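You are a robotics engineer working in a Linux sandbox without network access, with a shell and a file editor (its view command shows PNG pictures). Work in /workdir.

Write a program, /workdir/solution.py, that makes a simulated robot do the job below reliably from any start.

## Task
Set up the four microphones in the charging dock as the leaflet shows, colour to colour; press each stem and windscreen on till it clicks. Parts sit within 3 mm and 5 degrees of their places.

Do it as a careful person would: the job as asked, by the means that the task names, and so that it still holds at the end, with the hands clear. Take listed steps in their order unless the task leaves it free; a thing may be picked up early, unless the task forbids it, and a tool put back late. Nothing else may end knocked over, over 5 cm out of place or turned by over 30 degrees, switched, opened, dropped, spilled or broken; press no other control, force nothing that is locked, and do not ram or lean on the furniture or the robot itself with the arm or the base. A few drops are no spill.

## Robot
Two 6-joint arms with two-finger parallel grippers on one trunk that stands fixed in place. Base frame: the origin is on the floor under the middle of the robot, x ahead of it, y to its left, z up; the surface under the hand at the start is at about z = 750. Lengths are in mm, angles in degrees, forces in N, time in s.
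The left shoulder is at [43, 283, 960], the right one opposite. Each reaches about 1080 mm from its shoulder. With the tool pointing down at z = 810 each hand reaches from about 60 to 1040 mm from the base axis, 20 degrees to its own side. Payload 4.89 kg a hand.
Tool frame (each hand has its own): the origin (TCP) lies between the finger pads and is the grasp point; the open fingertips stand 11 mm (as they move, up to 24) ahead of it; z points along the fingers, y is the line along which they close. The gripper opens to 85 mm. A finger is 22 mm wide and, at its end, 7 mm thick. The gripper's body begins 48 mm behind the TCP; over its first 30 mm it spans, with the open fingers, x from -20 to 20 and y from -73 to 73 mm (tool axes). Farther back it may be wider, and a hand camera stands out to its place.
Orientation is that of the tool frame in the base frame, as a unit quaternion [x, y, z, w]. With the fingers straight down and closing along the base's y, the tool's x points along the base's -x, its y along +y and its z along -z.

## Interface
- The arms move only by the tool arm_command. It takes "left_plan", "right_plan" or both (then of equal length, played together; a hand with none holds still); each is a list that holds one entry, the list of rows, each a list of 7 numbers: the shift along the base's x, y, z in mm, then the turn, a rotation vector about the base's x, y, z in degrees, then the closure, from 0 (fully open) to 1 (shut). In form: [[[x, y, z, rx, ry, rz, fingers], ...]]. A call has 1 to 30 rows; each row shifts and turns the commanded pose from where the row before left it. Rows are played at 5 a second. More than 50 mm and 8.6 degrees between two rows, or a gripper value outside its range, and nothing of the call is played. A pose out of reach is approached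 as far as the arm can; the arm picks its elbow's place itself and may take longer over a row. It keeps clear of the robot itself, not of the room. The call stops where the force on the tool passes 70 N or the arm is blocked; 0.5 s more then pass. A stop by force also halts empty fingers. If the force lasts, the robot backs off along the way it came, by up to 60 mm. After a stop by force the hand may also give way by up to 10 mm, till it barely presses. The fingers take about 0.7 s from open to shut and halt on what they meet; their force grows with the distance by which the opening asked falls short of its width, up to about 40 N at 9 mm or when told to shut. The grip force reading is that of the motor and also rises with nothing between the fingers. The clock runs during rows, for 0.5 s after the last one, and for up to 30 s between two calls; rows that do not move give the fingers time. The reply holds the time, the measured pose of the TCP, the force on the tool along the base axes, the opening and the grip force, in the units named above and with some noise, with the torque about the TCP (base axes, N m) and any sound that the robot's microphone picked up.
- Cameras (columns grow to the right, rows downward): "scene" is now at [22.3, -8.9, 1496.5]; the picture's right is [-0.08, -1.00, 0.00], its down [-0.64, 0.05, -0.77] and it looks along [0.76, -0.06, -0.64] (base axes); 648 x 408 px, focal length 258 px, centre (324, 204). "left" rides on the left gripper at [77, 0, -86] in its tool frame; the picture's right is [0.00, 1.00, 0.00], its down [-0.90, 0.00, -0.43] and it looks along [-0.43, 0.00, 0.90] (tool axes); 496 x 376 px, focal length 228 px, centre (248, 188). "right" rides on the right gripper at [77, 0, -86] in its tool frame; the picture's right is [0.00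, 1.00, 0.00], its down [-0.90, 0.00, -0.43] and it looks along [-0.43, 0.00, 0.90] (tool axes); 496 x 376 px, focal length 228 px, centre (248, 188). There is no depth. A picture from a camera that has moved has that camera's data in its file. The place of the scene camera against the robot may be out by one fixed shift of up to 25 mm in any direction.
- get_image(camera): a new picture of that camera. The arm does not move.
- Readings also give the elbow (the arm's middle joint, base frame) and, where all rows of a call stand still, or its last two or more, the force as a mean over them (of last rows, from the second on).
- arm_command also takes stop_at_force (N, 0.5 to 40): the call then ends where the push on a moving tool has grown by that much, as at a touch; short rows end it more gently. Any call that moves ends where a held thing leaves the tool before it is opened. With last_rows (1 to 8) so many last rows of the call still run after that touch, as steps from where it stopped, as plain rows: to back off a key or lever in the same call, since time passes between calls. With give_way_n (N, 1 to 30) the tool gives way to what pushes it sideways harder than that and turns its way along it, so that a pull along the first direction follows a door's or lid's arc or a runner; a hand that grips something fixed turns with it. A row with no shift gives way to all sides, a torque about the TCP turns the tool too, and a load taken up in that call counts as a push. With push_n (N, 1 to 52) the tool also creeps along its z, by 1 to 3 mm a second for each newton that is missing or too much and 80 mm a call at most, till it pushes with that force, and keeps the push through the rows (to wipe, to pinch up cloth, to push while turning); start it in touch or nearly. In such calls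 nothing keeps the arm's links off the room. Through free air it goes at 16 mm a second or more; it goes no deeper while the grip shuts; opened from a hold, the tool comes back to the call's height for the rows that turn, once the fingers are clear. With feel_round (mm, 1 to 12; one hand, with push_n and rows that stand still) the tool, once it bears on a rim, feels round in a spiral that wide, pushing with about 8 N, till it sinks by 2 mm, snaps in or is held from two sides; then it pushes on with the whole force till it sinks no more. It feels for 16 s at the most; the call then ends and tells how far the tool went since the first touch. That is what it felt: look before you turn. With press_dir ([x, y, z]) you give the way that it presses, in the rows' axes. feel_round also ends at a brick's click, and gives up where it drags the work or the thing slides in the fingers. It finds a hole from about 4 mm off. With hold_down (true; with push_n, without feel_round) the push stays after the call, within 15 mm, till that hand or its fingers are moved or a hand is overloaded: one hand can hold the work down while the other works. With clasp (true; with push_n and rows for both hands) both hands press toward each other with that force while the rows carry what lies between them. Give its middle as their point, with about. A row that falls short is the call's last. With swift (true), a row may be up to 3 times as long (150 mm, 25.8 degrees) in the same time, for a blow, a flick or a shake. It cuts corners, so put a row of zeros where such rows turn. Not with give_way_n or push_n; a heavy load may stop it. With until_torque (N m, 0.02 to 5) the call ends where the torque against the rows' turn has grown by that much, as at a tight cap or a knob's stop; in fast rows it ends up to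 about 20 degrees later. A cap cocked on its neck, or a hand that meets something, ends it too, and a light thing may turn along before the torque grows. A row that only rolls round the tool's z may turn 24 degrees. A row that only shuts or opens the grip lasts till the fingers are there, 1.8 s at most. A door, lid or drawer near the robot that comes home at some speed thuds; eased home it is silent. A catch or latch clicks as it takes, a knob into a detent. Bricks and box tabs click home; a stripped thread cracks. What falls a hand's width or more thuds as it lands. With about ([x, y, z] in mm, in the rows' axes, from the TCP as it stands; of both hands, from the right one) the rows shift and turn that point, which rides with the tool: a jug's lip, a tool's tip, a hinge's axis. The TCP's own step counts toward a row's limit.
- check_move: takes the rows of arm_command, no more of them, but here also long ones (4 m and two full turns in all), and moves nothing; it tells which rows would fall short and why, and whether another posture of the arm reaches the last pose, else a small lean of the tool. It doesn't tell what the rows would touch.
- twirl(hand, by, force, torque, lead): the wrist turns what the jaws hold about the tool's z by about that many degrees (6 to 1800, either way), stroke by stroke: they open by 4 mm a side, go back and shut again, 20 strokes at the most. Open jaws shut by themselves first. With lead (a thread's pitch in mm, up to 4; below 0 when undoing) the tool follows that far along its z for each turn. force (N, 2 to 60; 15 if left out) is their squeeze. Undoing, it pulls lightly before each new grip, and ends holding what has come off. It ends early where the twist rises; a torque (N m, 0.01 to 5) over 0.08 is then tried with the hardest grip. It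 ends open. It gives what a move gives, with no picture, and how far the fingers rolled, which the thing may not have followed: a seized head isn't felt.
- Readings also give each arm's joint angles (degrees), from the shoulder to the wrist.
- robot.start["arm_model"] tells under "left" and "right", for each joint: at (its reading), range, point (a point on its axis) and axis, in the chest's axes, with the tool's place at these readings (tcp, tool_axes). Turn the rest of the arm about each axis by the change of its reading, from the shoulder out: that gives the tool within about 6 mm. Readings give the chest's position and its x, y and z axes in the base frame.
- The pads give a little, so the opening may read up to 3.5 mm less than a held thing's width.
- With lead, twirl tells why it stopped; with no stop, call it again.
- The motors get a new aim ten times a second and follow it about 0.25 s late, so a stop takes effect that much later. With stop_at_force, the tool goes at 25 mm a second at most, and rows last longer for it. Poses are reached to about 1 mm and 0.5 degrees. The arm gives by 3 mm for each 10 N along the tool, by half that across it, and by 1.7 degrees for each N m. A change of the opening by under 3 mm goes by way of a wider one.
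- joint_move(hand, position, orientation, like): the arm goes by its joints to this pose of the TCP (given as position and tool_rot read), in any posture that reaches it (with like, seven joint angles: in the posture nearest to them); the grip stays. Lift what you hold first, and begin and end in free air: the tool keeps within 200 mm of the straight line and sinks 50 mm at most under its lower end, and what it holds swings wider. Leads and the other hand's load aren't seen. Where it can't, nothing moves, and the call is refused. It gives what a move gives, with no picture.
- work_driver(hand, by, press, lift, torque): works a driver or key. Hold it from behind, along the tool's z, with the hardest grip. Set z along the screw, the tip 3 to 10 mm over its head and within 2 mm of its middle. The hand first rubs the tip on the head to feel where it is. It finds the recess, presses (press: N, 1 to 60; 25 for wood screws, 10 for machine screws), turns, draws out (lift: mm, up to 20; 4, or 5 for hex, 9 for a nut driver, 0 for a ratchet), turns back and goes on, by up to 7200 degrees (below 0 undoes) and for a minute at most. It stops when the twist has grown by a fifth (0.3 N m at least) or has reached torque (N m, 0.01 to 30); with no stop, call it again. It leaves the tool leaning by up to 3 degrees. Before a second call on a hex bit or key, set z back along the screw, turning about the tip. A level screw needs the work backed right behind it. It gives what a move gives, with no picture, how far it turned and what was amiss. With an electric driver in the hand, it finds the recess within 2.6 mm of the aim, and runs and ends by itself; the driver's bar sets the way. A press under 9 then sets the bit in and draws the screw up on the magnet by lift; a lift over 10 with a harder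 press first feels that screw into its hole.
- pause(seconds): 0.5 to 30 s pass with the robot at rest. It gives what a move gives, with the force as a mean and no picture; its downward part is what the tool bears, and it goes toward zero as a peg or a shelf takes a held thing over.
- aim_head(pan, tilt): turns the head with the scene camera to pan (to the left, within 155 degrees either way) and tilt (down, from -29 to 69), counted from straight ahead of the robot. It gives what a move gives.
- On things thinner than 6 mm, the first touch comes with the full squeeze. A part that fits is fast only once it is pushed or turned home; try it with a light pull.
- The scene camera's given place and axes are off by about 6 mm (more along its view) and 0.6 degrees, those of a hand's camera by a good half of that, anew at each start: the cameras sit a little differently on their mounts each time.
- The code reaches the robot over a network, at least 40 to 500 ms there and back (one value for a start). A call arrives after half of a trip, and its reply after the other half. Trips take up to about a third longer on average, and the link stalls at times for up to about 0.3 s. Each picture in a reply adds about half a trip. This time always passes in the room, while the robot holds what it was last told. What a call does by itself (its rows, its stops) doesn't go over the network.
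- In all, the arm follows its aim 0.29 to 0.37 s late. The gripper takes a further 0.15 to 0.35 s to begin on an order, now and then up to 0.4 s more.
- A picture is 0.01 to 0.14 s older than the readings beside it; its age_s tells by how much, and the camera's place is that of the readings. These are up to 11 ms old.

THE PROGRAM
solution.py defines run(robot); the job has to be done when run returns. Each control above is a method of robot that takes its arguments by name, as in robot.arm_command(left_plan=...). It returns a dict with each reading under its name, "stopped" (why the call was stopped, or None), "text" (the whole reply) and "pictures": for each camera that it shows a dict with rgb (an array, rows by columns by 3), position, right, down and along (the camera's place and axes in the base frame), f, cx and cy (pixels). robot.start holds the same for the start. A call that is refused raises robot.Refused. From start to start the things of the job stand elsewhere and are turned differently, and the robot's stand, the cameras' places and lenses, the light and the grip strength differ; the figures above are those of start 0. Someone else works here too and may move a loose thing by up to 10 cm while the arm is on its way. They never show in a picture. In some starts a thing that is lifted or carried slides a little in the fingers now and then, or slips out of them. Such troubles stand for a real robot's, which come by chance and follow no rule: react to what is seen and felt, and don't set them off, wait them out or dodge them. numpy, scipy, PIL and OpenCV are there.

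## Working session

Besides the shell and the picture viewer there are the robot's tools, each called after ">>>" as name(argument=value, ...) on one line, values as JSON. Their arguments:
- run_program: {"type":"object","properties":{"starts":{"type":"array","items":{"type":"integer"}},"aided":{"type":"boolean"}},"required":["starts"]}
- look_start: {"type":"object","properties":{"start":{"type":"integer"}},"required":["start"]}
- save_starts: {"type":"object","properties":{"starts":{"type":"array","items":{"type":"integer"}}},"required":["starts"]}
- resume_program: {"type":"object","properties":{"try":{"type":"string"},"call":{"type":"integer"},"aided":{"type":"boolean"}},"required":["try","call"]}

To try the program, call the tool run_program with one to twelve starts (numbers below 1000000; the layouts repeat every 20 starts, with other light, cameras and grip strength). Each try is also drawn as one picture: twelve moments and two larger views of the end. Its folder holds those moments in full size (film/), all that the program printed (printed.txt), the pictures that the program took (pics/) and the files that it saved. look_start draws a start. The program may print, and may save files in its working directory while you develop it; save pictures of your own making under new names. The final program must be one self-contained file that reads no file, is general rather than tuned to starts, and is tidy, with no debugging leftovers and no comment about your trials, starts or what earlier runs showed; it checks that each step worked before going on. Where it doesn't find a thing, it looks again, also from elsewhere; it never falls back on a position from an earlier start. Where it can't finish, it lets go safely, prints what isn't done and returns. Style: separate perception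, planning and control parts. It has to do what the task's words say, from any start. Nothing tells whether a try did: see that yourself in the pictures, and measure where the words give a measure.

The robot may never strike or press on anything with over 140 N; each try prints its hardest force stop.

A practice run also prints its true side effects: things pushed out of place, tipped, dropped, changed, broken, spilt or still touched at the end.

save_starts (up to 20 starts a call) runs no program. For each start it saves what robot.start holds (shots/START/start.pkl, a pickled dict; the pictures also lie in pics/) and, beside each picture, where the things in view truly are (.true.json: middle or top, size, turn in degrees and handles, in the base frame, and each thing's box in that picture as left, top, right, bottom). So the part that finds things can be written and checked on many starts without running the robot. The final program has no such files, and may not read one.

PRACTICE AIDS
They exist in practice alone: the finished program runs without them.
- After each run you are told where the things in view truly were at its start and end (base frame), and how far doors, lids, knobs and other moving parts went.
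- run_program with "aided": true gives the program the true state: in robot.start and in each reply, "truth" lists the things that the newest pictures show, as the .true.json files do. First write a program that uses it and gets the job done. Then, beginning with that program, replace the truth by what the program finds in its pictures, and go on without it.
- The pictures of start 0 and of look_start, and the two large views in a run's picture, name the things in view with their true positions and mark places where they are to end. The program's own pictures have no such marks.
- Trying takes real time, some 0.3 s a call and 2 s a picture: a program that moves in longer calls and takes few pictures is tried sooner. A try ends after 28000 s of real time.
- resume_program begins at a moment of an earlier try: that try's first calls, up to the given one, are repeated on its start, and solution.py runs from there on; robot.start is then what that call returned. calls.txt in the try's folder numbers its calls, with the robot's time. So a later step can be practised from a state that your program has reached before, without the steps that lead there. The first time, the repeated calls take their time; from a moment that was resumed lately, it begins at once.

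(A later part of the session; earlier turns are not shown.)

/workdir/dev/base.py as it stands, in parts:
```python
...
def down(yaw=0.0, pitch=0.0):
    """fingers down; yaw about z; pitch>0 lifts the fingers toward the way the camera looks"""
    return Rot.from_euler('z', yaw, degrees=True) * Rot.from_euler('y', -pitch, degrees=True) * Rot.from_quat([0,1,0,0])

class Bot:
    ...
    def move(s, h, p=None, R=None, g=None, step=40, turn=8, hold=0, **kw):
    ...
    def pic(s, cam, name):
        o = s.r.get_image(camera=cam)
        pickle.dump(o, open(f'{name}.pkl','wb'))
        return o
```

>>> run_program(starts=[0], aided=true)

```text
start 0: the program ran to its end; ended at 30 s after 28 calls; force stops 0; side effects: none; picture: runs/003_start0/film.png
truly, at the start (base frame, mm): microphone base middle [824.0, -328.0, 787.0], turned 3.0 degrees; battery pack middle [675.0, 188.0, 790.0], turned -84.0 degrees; microphone base middle [669.0, -337.0, 787.0], turned 3.0 degrees; battery pack middle [753.0, 196.0, 790.0], turned -84.0 degrees; microphone base middle [902.0, -324.0, 787.0], turned 3.0 degrees; battery pack middle [830.0, 204.0, 790.0], turned -84.0 degrees; microphone base middle [746.0, -333.0, 787.0], turned 3.0 degrees; battery pack middle [908.0, 211.0, 790.0], turned -84.0 degrees; gooseneck stem middle [761.0, 109.0, 860.0], turned -84.0 degrees; foam windscreen middle [912.0, 165.0, 790.0], turned -84.0 degrees; gooseneck stem middle [916.0, 125.0, 860.0], turned -84.0 degrees; foam windscreen middle [835.0, 158.0, 790.0], turned -84.0 degrees; gooseneck stem middle [684.0, 102.0, 860.0], turned -84.0 degrees; foam windscreen middle [757.0, 150.0, 790.0], turned -84.0 degrees; gooseneck stem middle [839.0, 117.0, 860.0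], turned -84.0 degrees; foam windscreen middle [680.0, 142.0, 790.0], turned -84.0 degrees
truly, at the end (base frame, mm): microphone base middle [824.0, -328.0, 787.0], turned 3.0 degrees; battery pack middle [675.0, 188.0, 790.0], turned -84.0 degrees; microphone base middle [669.0, -337.0, 787.0], turned 3.0 degrees; battery pack middle [753.0, 196.0, 790.0], turned -84.0 degrees; microphone base middle [902.0, -324.0, 787.0], turned 3.0 degrees; battery pack middle [830.0, 204.0, 790.0], turned -84.0 degrees; microphone base middle [746.0, -333.0, 787.0], turned 3.0 degrees; battery pack middle [908.0, 211.0, 790.0], turned -84.0 degrees; gooseneck stem middle [761.0, 109.0, 860.0], turned -84.0 degrees; foam windscreen middle [912.0, 165.0, 790.0], turned -84.0 degrees; gooseneck stem middle [916.0, 125.0, 860.0], turned -84.0 degrees; foam windscreen middle [835.0, 158.0, 790.0], turned -84.0 degrees; gooseneck stem middle [684.0, 102.0, 860.0], turned -84.0 degrees; foam windscreen middle [757.0, 150.0, 790.0], turned -84.0 degrees; gooseneck stem middle [839.0, 117.0, 860.0], turned -84.0 degrees; foam windscreen middle [680.0, 142.0, 790.0], turned -84.0 degrees
 85.0 t 25.2 []
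left to [560. 300. 900.] at [561.7, 300.1, 900.3] F [0.4, 0.8, -0.5] w 85.0 t 26.8 []
left to [750. 260. 860.] at [750.0, 261.0, 860.1] F [-0.6, -0.4, 0.0] w 85.0 t 30.0 []
taken
[{'name': 'microphone base', 'centre': [824.0, -328.0, 787.0], 'size': [50.0, 88.0, 34.0], 'yaw': 3.0, 'tilt': 0, 'foot_top_z': [770.0, 804.0]}, {'name': 'battery pack', 'centre': [675.0, 188.0, 790.0], 'size': [36.0, 14.0, 40.0], 'yaw': -84.0, 'tilt': 0, 'foot_top_z': [770.0, 810.0]}, {'name': 'microphone base', 'centre': [669.0, -337.0, 787.0], 'size': [50.0, 88.0, 34.0], 'yaw': 3.0, 'tilt': 0, 'foot_top_z': [770.0, 804.0]}, {'name': 'battery pack', 'centre': [753.0, 196.0, 790.0], 'size': [36.0, 14.0, 40.0], 'yaw': -84.0, 'tilt': 0, 'foot_top_z': [770.0, 810.0]}, {'name': 'microphone base', 'centre': [902.0, -324.0, 787.0], 'size': [50.0, 88.0, 34.0], 'yaw': 3.0, 'tilt': 0, 'foot_top_z': [770.0, 804.0]}, {'name': 'battery pack', 'centre': [830.0, 204.0, 790.0], 'size': [36.0, 14.0, 40.0], 'yaw': -84.0, 'tilt': 0, 'foot_top_z': [770.0, 810.0]}, {'name': 'microphone base', 'centre': [746.0, -333.0, 787.0], 'size': [50.0, 88.0, 34.0], 'yaw': 3.0, 'tilt': 0, 'foot_top_z': [770.0, 804.0]}, {'name': 'battery pack', 'centre': [908.0, 211.0, 790.0], 'size': [36.0, 14.0, 40.0], 'yaw': -84.0, 'tilt': 0, 'foot_top_z': [770.0, 810.0]}, {'name': 'gooseneck stem', 'centre': [761.0, 109.0, 860.0], 'size': [16.0, 16.0, 177.0], 'yaw': -84.0, 'tilt': 0, 'foot_top_z': [772.0, 949.0]}, {'name': 'foam windscreen', 'centre': [912.0, 165.0, 790.0], 'size': [28.0, 28.0, 40.0], 'yaw': -84.0, 'tilt': 0, 'foot_top_z': [770.0, 810.0]}, {'name': 'gooseneck stem', 'centre': [916.0, 125.0, 860.0], 'size': [16.0, 16.0, 177.0], 'yaw': -84.0, 'tilt': 0, 'foot_top_z': [772.0, 949.0]}, {'name': 'foam windscreen', 'centre': [835.0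, 158.0, 790.0], 'size': [28.0, 28.0, 40.0], 'yaw': -84.0, 'tilt': 0, 'foot_top_z': [770.0, 810.0]}, {'name': 'gooseneck stem', 'centre': [684.0, 102.0, 860.0], 'size': [16.0, 16.0, 177.0], 'yaw': -84.0, 'tilt': 0, 'foot_top_z': [772.0, 949.0]}, {'name': 'foam windscreen', 'centre': [757.0, 150.0, 790.0], 'size': [28.0, 28.0, 40.0], 'yaw': -84.0, 'tilt': 0, 'foot_top_z': [770.0, 810.0]}, {'name': 'gooseneck stem', 'centre': [839.0, 117.0, 860.0], 'size': [16.0, 16.0, 177.0], 'yaw': -84.0, 'tilt': 0, 'foot_top_z': [772.0, 949.0]}, {'name': 'foam windscreen', 'centre': [680.0, 142.0, 790.0], 'size': [28.0, 28.0, 40.0], 'yaw': -84.0, 'tilt': 0, 'foot_top_z': [770.0, 810.0]}]
```

```bash
cd /workdir; ls runs/003_start0 runs/003_start0/pics; cut -c1-250 runs/003_start0/printed.txt; cat > dev/sheet.py <<'EOF'
import sys
from PIL import Image, ImageDraw
def sheet(files, out, cols=2, scale=2, crop=None):
    ims=[Image.open(f).convert('RGB') for f in files]
    if crop: ims=[i.crop(crop) for i in ims]
    ims=[i.resize((int(i.width*scale),int(i.height*scale)),Image.LANCZOS) for i in ims]
    w=max(i.width for i in ims);h=max(i.height for i in ims)
    W=Image.new('RGB',(cols*w,((len(ims)+cols-1)//cols)*h))
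    for k,i in enumerate(ims):
        ImageDraw.Draw(i).text((3,3),files[k].split('/')[-1],fill=(255,255,0))
        W.paste(i,((k%cols)*w,(k//cols)*h))
    W.save(out)
if __name__=='__main__':
    sheet(sys.argv[4:],sys.argv[1],int(sys.argv[2]),float(sys.argv[3]))
EOF
f=(runs/003_start0/pics/*.png); echo ${f[@]}
```

```text
runs/003_start0:
base1.pkl
base2.pkl
calls.txt
dock1.pkl
dock2.pkl
film
film.png
leaf1.pkl
leaf2.pkl
leaf3.pkl
leaf4.pkl
leaf5.pkl
pics
printed.txt
solution.py
tray1.pkl
tray2.pkl
tray3.pkl

runs/003_start0/pics:
000_left.json
000_left.png
000_right.json
000_right.png
000_scene.json
000_scene.png
002_right.json
002_right.png
004_right.json
004_right.png
007_right.json
007_right.png
009_right.json
009_right.png
011_right.json
011_right.png
014_right.json
014_right.png
016_right.json
016_right.png
019_right.json
019_right.png
022_right.json
022_right.png
025_left.json
025_left.png
029_left.json
029_left.png
033_left.json
033_left.png
[{'name': 'microphone base', 'centre': [824.0, -328.0, 787.0], 'size': [50.0, 88.0, 34.0], 'yaw': 3.0, 'tilt': 0, 'foot_top_z': [770.0, 804.0]}, {'name': 'battery pack', 'centre': [675.0, 188.0, 790.0], 'size': [36.0, 14.0, 40.0], 'yaw': -84.0, 'tilt
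right to [ 720.  -80. 1000.] at [722.7, -79.7, 1000.5] F [0.4, 0.2, 0.1] w 85.1 t 2.1 []
time: 2.1
left_position: [614.8, 216.9, 1082.8]
left_tool_rot: [0.0, 1.0, 0.0, 0.0]
left_force: [-0.1, -1.3, -0.5]
left_ft_torque: [-0.01, 0.0, 0.01]
left_grip_width: 85.0
left_grasp_force: 0.0
left_joint angles: [7.0, 11.8, 0.0, 85.7, 97.5, 90.0, 7.0]
left_elbow: [148.6, 404.2, 1374.4]
right_position: [722.7, -79.7, 1000.5]
right_tool_rot: [0.0, 0.907, 0.0, 0.42]
right_force: [0.4, 0.2, 0.1]
right_ft_torque: [0.01, 0.02, 0.01]
right_grip_width: 85.1
right_grasp_force: 0.1
right_joint angles: [22.2, 28.4, 0.0, 101.3, 177.3, 106.8, 14.9]
right_elbow: [243.4, -338.6, 1332.6]
right joints allow a turn about the tool's z of: [160.0, -190.0]
chest position: [0.1, -0.0, 960.0]
chest axes: [[1.0, 0.0001, -0.0001], [-0.0001, 1.0, -0.0001], [0.0001, 0.0001, 1.0]]
head pan, tilt: [-4.7, 40.0]
right to [850. -10. 980.] at [850.9, -10.0, 978.3] F [0.4, -0.6, -0.6] w 85.1 t 3.8 []
right to [ 850. -180.  980.] at [850.7, -179.1, 979.7] F [0.0, -0.1, 0.0] w 85.1 t 5.6 []
right to [ 860. -180.  900.] at [858.5, -181.4, 902.5] F [-0.4, 0.8, -0.5] w 85.1 t 7.0 []
right to [860. -20. 900.] at [857.8, -22.4, 901.3] F [-0.5, 0.5, -0.1] w 85.1 t 8.7 []
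right to [760. -90. 900.] at [758.8, -89.7, 900.1] F [-0.3, 0.2, -0.6] w 85.1 t 10.9 []
right to [760. -90. 830.] at [760.8, -91.2, 828.8] F [-1.5, 0.2, -0.1] w 85.1 t 12.1 []
right to [760. -90. 900.] at [760.8, -90.2, 898.7] F [0.8, -0.3, 0.3] w 85.1 t 13.3 []
right to [ 730. -330.  900.] at [728.7, -332.8, 900.2] F [-0.5, -0.6, -0.2] w 85.1 t 15.4 []
right to [ 670. -335.  840.] at [670.0, -337.7, 840.3] F [-0.5, -0.7, -0.3] w 85.1 t 16.9 []
right to [ 670. -335. 1000.] at [669.0, -333.9, 1002.3] F [-0.4, -0.2, 1.0] w 85.1 t 18.5 []
left to [ 720.  170. 1000.] at [720.3, 169.4, 1000.3] F [0.0, 0.5, -0.1] w 85.0 t 20.0 []
left to [ 560.  150. 1000.] at [560.4, 150.8, 999.4] F [1.0, -0.3, 0.0] w 85.0 t 22.7 []
left to [590. 150. 860.] at [592.5, 150.3, 859.7] F [0.6, -0.1, -0.2] w 85.0 t 25.2 []
left to [560. 300. 900.] at [561.7, 300.1, 900.3] F [0.4, 0.8, -0.5] w 85.0 t 26.8 []
left to [750. 260. 860.] at [750.0, 261.0, 860.1] F [-0.6, -0.4, 0.0] w 85.0 t 30.0 []
taken
[{'name': 'microphone base', 'centre': [824.0, -328.0, 787.0], 'size': [50.0, 88.0, 34.0], 'yaw': 3.0, 'tilt': 0, 'foot_top_z': [770.0, 804.0]}, {'name': 'battery pack', 'centre': [675.0, 188.0, 790.0], 'size': [36.0, 14.0, 40.0], 'yaw': -84.0, 'tilt
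runs/003_start0/pics/000_left.png runs/003_start0/pics/000_right.png runs/003_start0/pics/000_scene.png runs/003_start0/pics/002_right.png runs/003_start0/pics/004_right.png runs/003_start0/pics/007_right.png runs/003_start0/pics/009_right.png runs/003_start0/pics/011_right.png runs/003_start0/pics/014_right.png runs/003_start0/pics/016_right.png runs/003_start0/pics/019_right.png runs/003_start0/pics/022_right.png runs/003_start0/pics/025_left.png runs/003_start0/pics/029_left.png runs/003_start0/pics/033_left.png
```

```bash
cd /workdir; P=runs/003_start0/pics; python3 dev/sheet.py pics/a.png 2 2 $P/004_right.png $P/007_right.png $P/011_right.png $P/009_right.png;  python3 dev/sheet.py pics/b.png 2 2 $P/014_right.png $P/016_right.png $P/019_right.png $P/022_right.png; python3 dev/sheet.py pics/c.png 2 2 $P/025_left.png $P/029_left.png $P/033_left.png $P/002_right.png
```

```text
(no output)
```

View /workdir/pics/a.png

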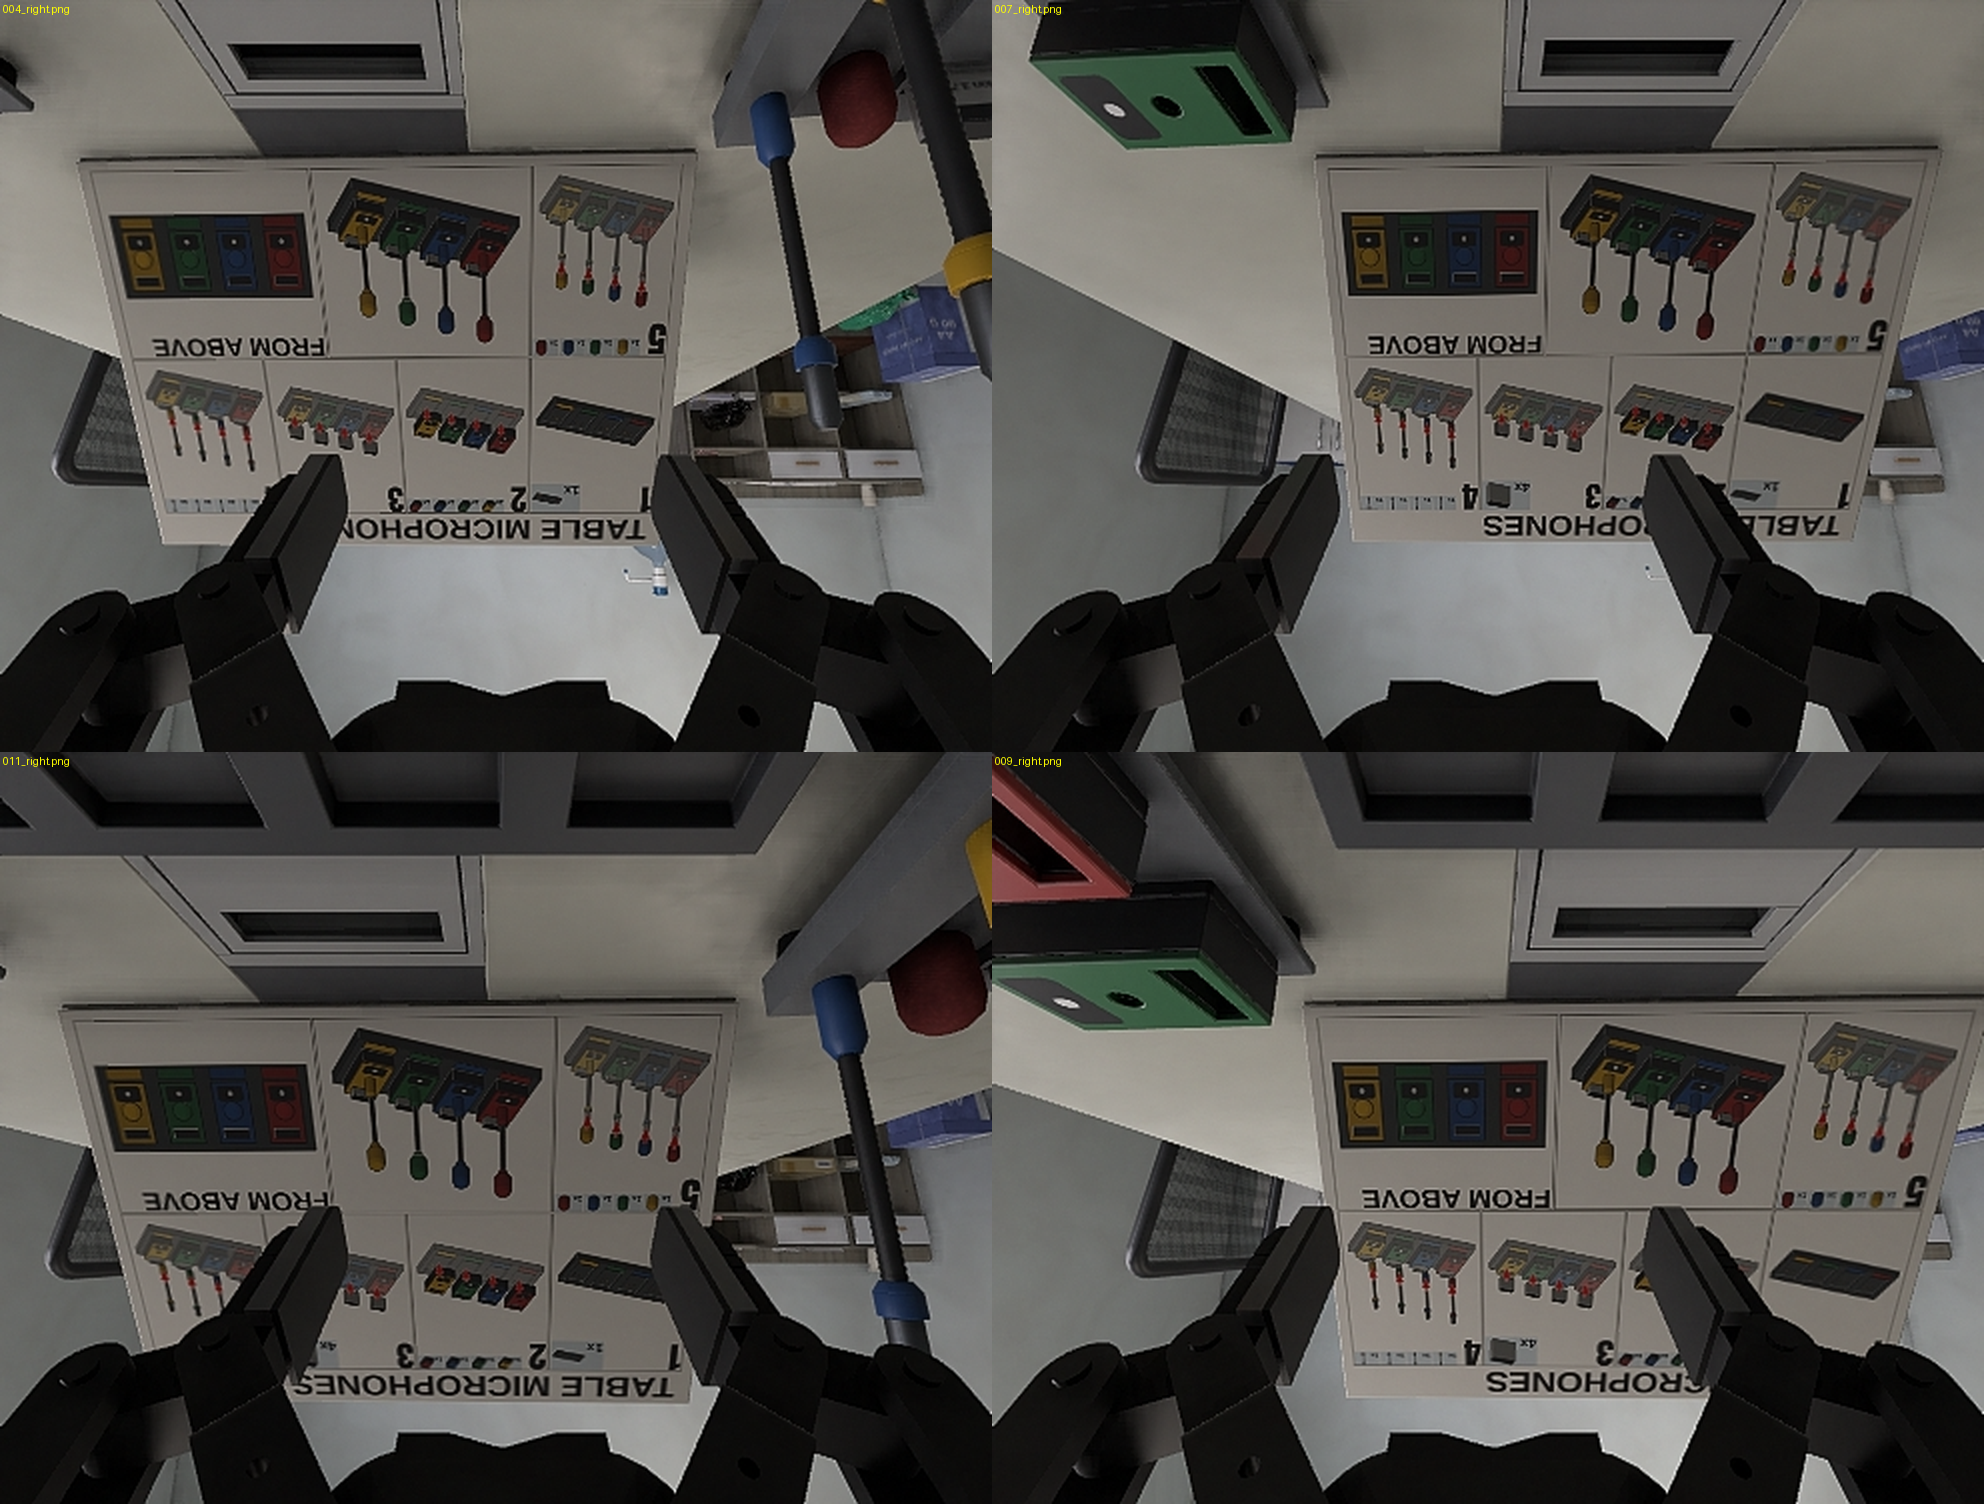

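View /workdir/pics/b.png

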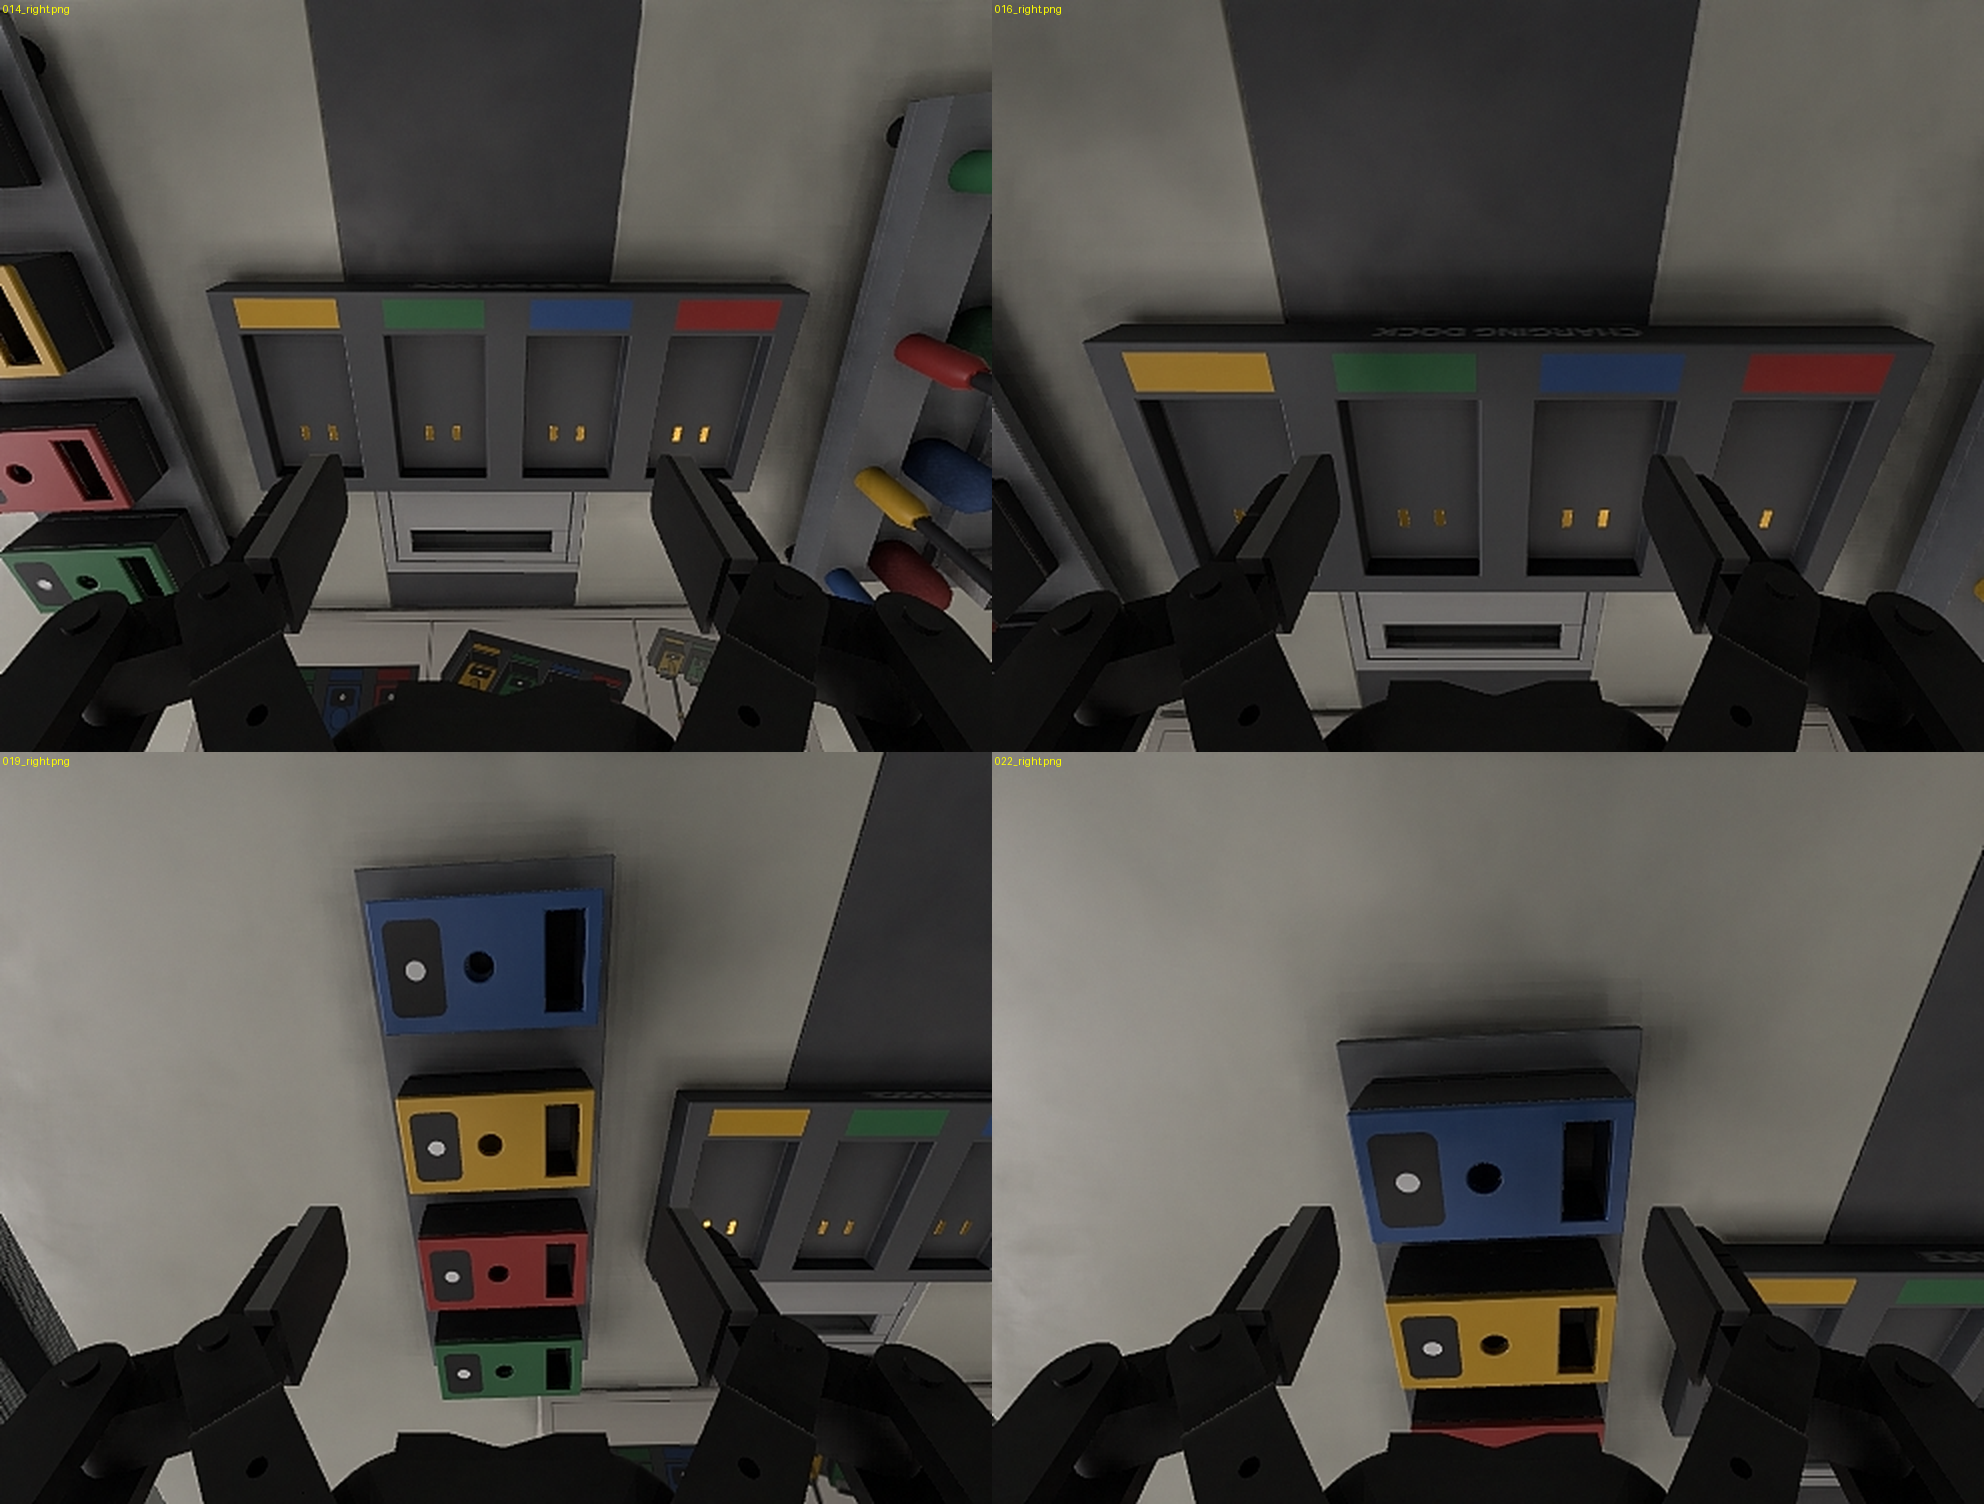

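View /workdir/pics/c.png

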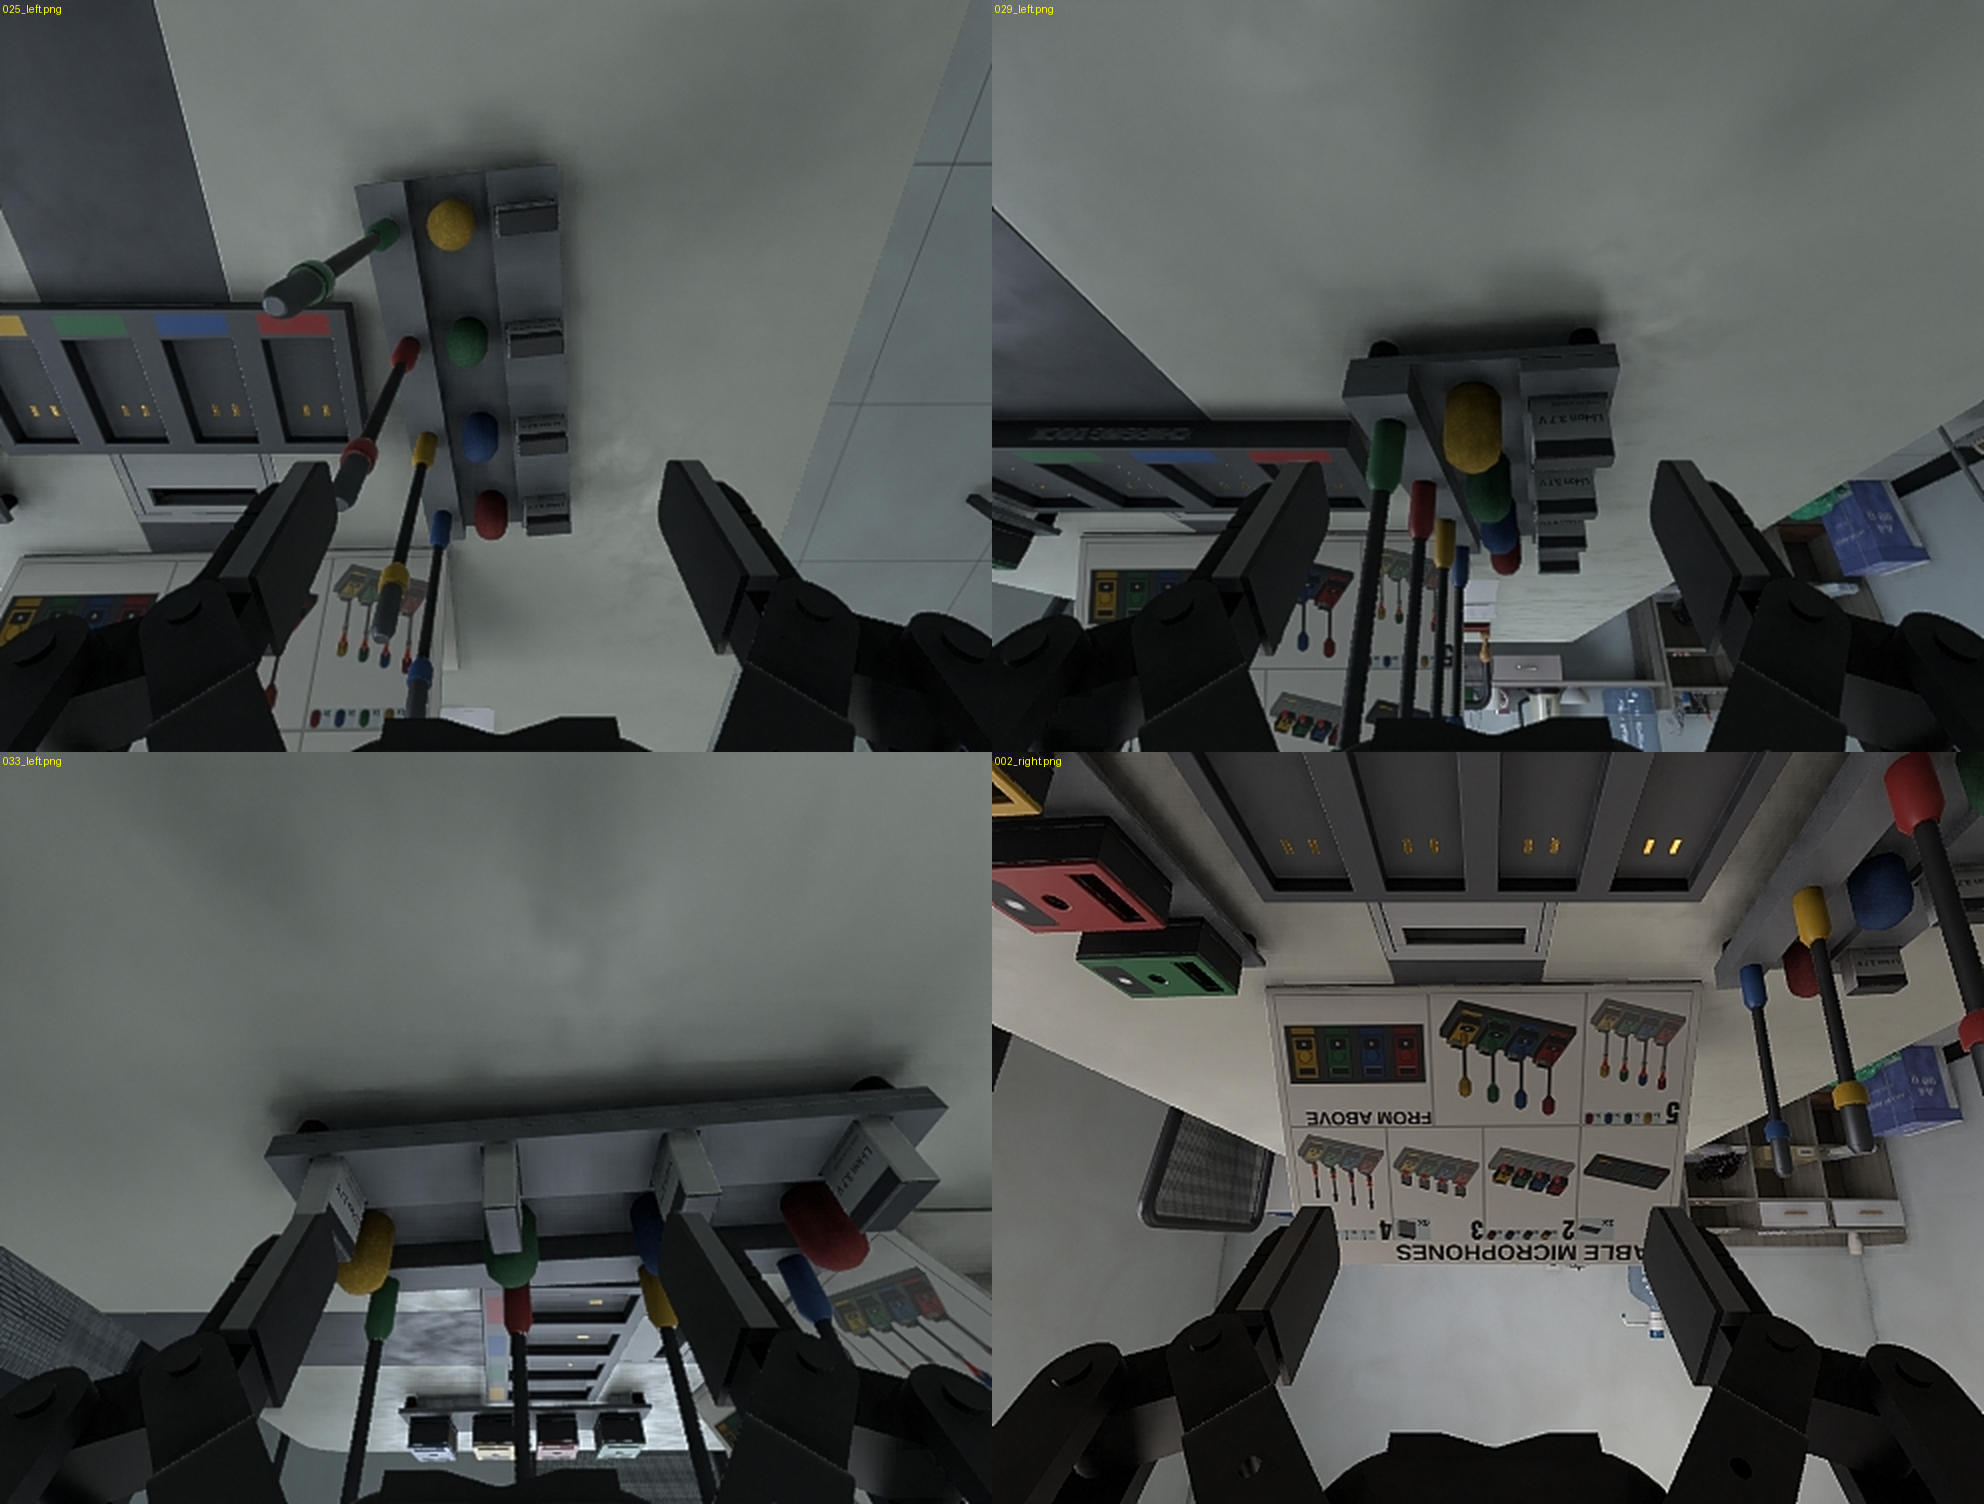

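```bash
cd /workdir; P=runs/003_start0/pics; python3 -c "
from PIL import Image
a=Image.open('$P/011_right.png').crop((25,120,375,330)).rotate(180).resize((1750,1050),Image.LANCZOS); a.save('pics/a.png')
from PIL import ImageEnhance
b=Image.open('$P/029_left.png').crop((160,150,330,376)).rotate(180).resize((850,1130),Image.LANCZOS)
c=Image.open('$P/025_left.png').crop((120,70,290,296)).rotate(180).resize((850,1130),Image.LANCZOS)
W=Image.new('RGB',(1700,1130));W.paste(b,(0,0));W.paste(c,(850,0));ImageEnhance.Brightness(W).enhance(1.7).save('pics/b.png')
"
```

```text
(no output)
```

View /workdir/pics/a.png

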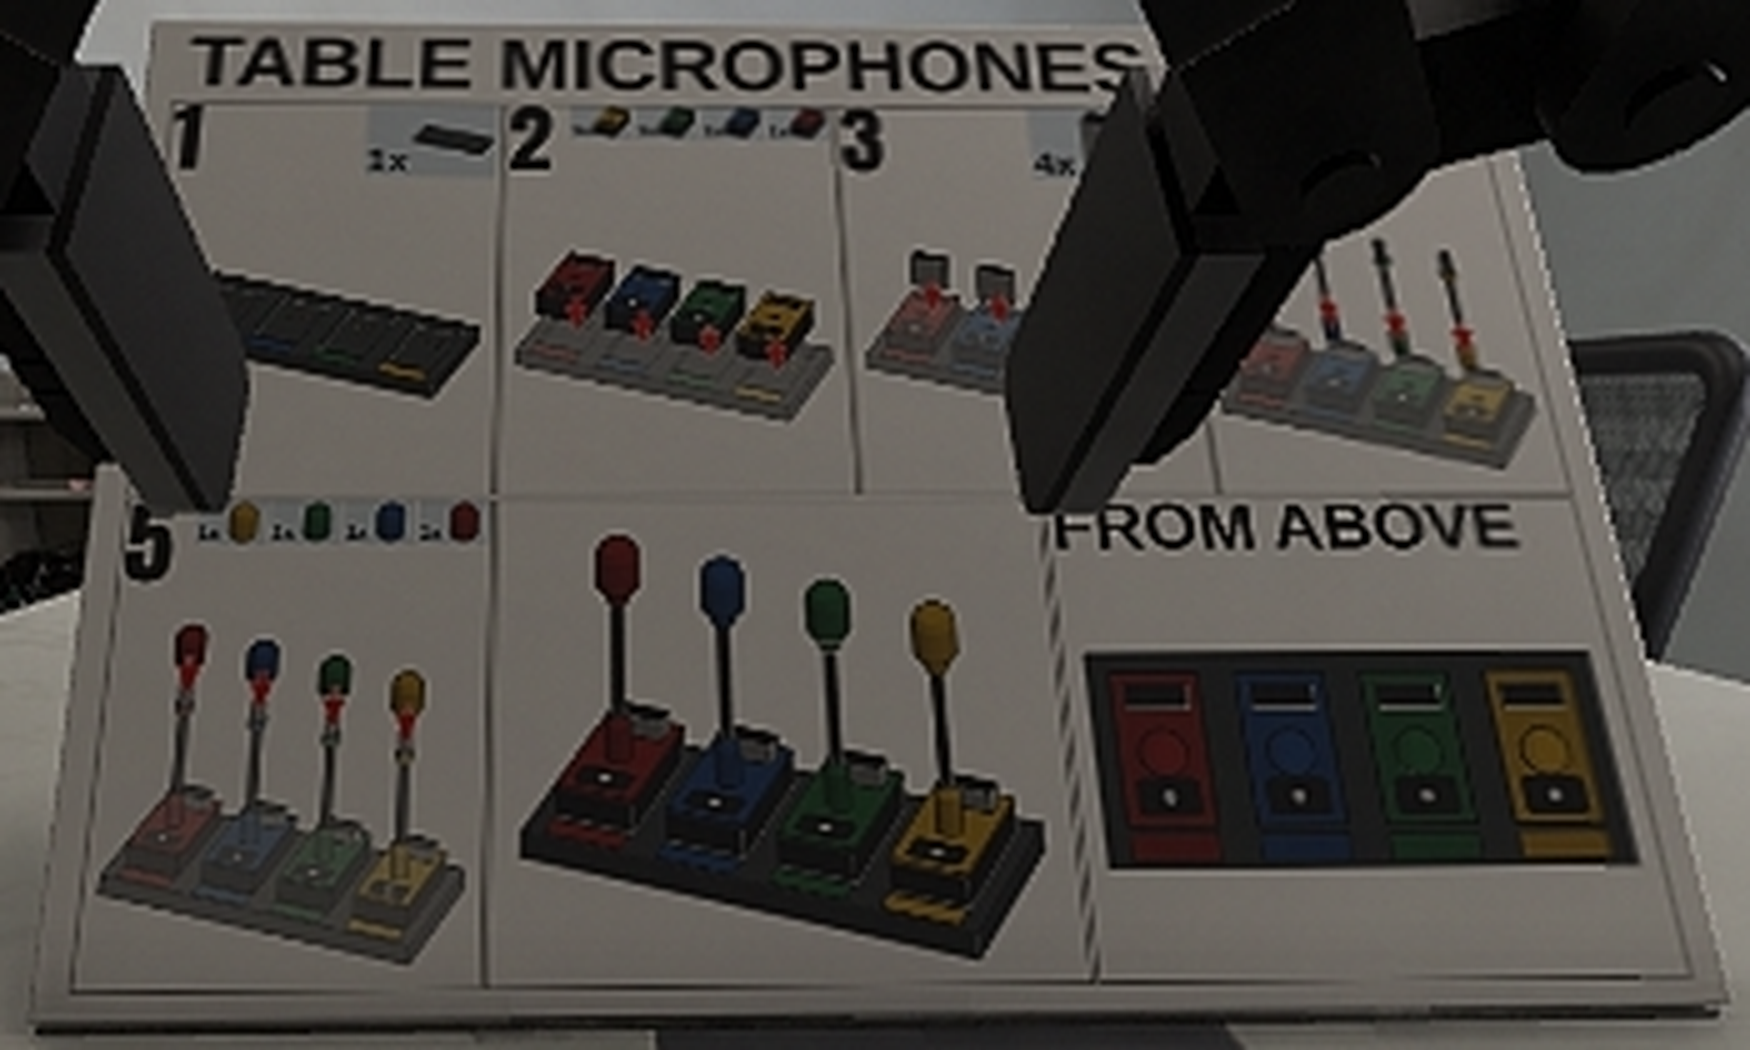

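View /workdir/pics/b.png

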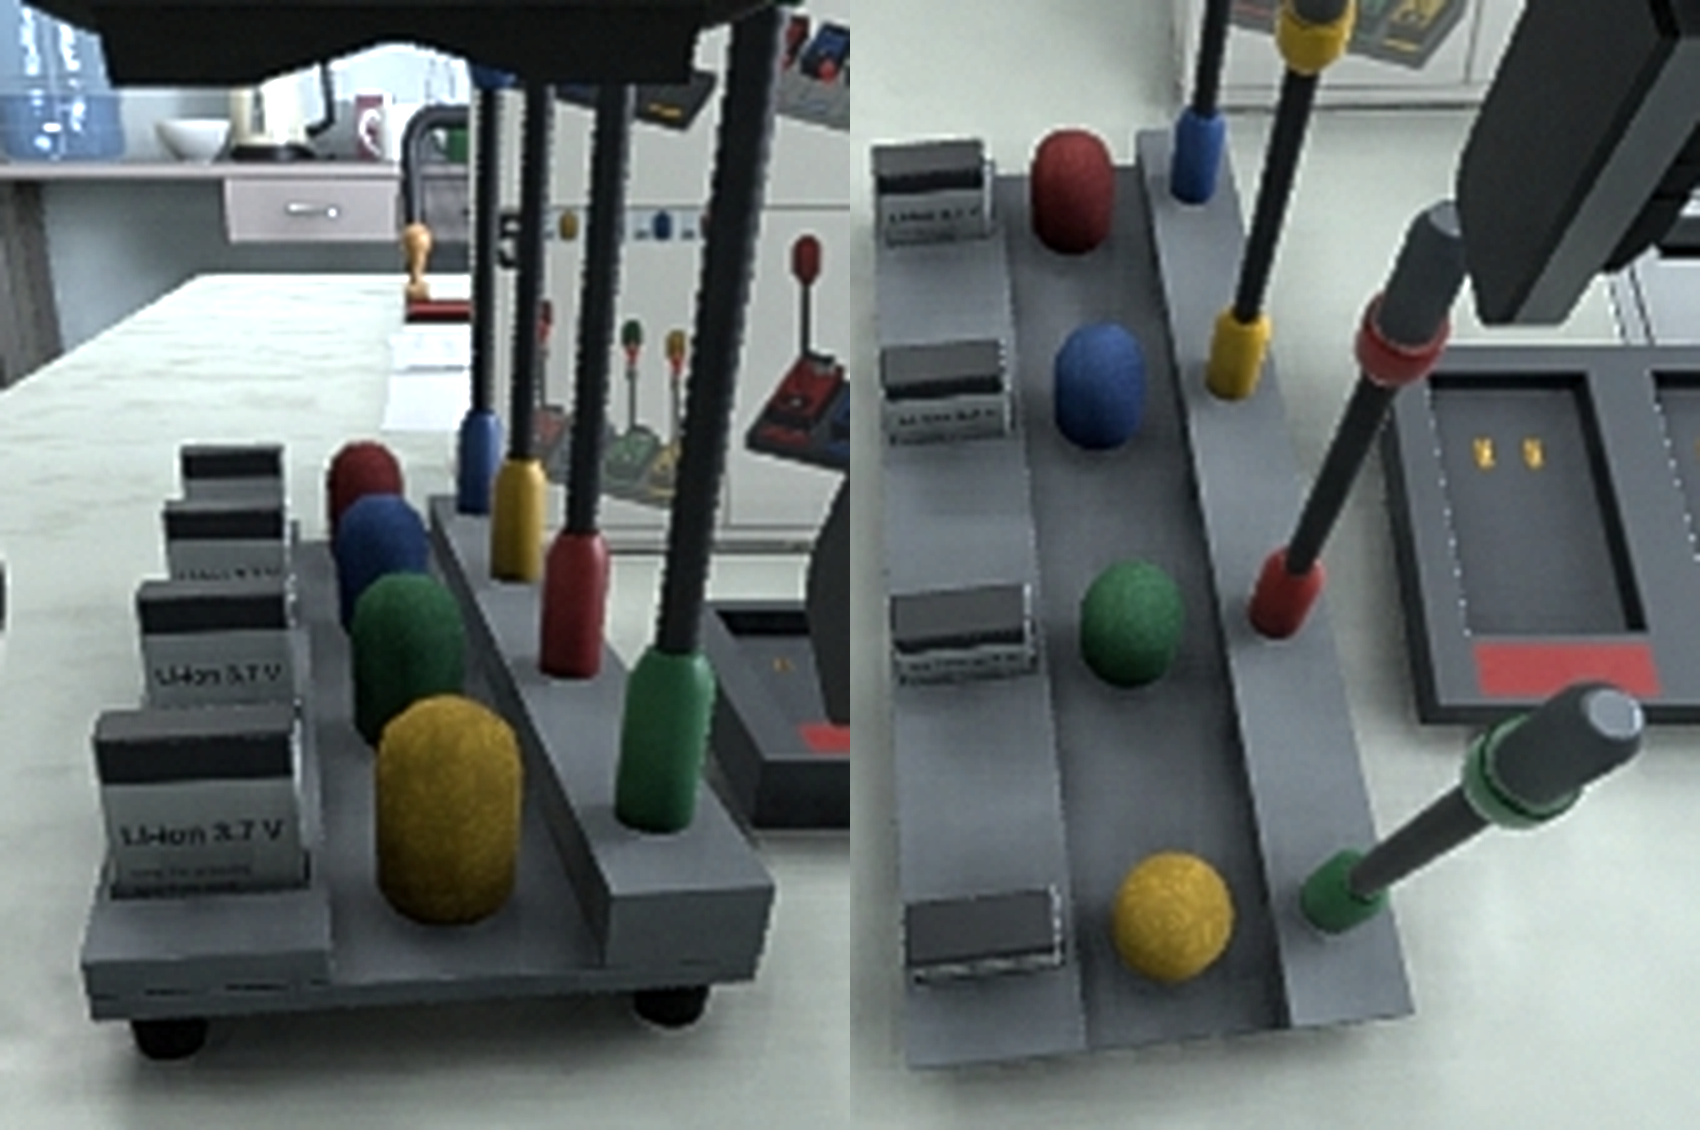

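```bash
cd /workdir; cat dev/base.py > solution.py; cat >> solution.py <<'EOF'

def run(robot):
    b = Bot(robot)
    T = robot.start['truth']
    bs = np.array(sorted(t['centre'] for t in T if 'base' in t['name']))
    st = np.array(sorted(t['centre'] for t in T if 'stem' in t['name']))
    bt = np.array(sorted(t['centre'] for t in T if 'batt' in t['name']))
    dy = (bs[:,1].mean()+st[:,1].mean())/2+17; dx = bs[:,0].mean()-5
    b.move('left', [550,dy+450,1100])
    b.move('right', [700,dy,1080], hold=2); b.pic('right','r_over')
    for k,(yaw,z,off,pit) in enumerate([(0,900,0,0),(0,850,0,0),(90,900,0,0),(-60,1000,0,0),(150,1000,0,0),(0,900,-60,25)]):
        b.move('right', [dx+off,dy,1000], down(yaw,pit))
        b.move('right', [dx+off,dy,z], down(yaw,pit), hold=2); b.pic('right',f'r_dock{k}')
        b.move('right', [dx+off,dy,1000], down(yaw,pit))
    b.move('right', [bs[1,0],bs[1,1],950], down(0), hold=2); b.pic('right','r_base0')
    b.move('right', [bs[1,0],bs[1,1],860], down(0), hold=2); b.pic('right','r_base1')
    b.move('right', [bs[1,0],bs[1,1],860], down(90), hold=2); b.pic('right','r_base2')
    b.move('right', [bs[2,0],bs[2,1],840], down(90), hold=2); b.pic('right','r_base3')
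    for i in range(4):
        o=robot.pause(seconds=0.5); print(o['right_position'], o['right_tool_rot'], o['pictures'].keys())
    for d in ([0.5,0,0],[0.5,0,0],[-0.5,0,0],[-0.5,0,0],[0,0.5,0],[0,0.5,0],[0,-0.5,0],[0,0,0.5],[0,0,-0.5]):
        b.move('right', b.p['right']+d, hold=1)
    for g in (0.25,0.5,0.75,0.85,1.0):
        b.move('right', g=g, hold=4); b.pic('right',f'r_g{g}')
    b.move('right', [600,dy-400,1100], down(0), g=0)
    b.move('left', [700,dy,1080], hold=2); b.pic('left','l_over')
    for k,(yaw,z) in enumerate([(0,900),(90,1000),(-90,1000)]):
        b.move('left', [dx,dy,1000], down(yaw))
        b.move('left', [dx,dy,z], down(yaw), hold=2); b.pic('left',f'l_dock{k}')
        b.move('left', [dx,dy,1000], down(yaw))
    b.move('left', [st[1,0],st[1,1],1000], down(0), hold=2); b.pic('left','l_tray0')
    b.move('left', [st[1,0],st[1,1],1000], down(-90), hold=2); b.pic('left','l_tray1')
    b.move('left', [st[1,0],st[1,1],1000], down(90), hold=2); b.pic('left','l_tray2')
    b.move('left', [bt[1,0],bt[1,1]+10,1000], down(-90))
    b.move('left', [bt[1,0],bt[1,1]+10,850], down(-90), hold=2); b.pic('left','l_tray3')
    b.move('left', [bt[1,0],bt[1,1]+120,850], down(-90))
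    b.move('left', [bt[1,0],bt[1,1]+60,880], down(-90,60), hold=2); b.pic('left','l_tray4')
EOF
```

```text
(no output)
```

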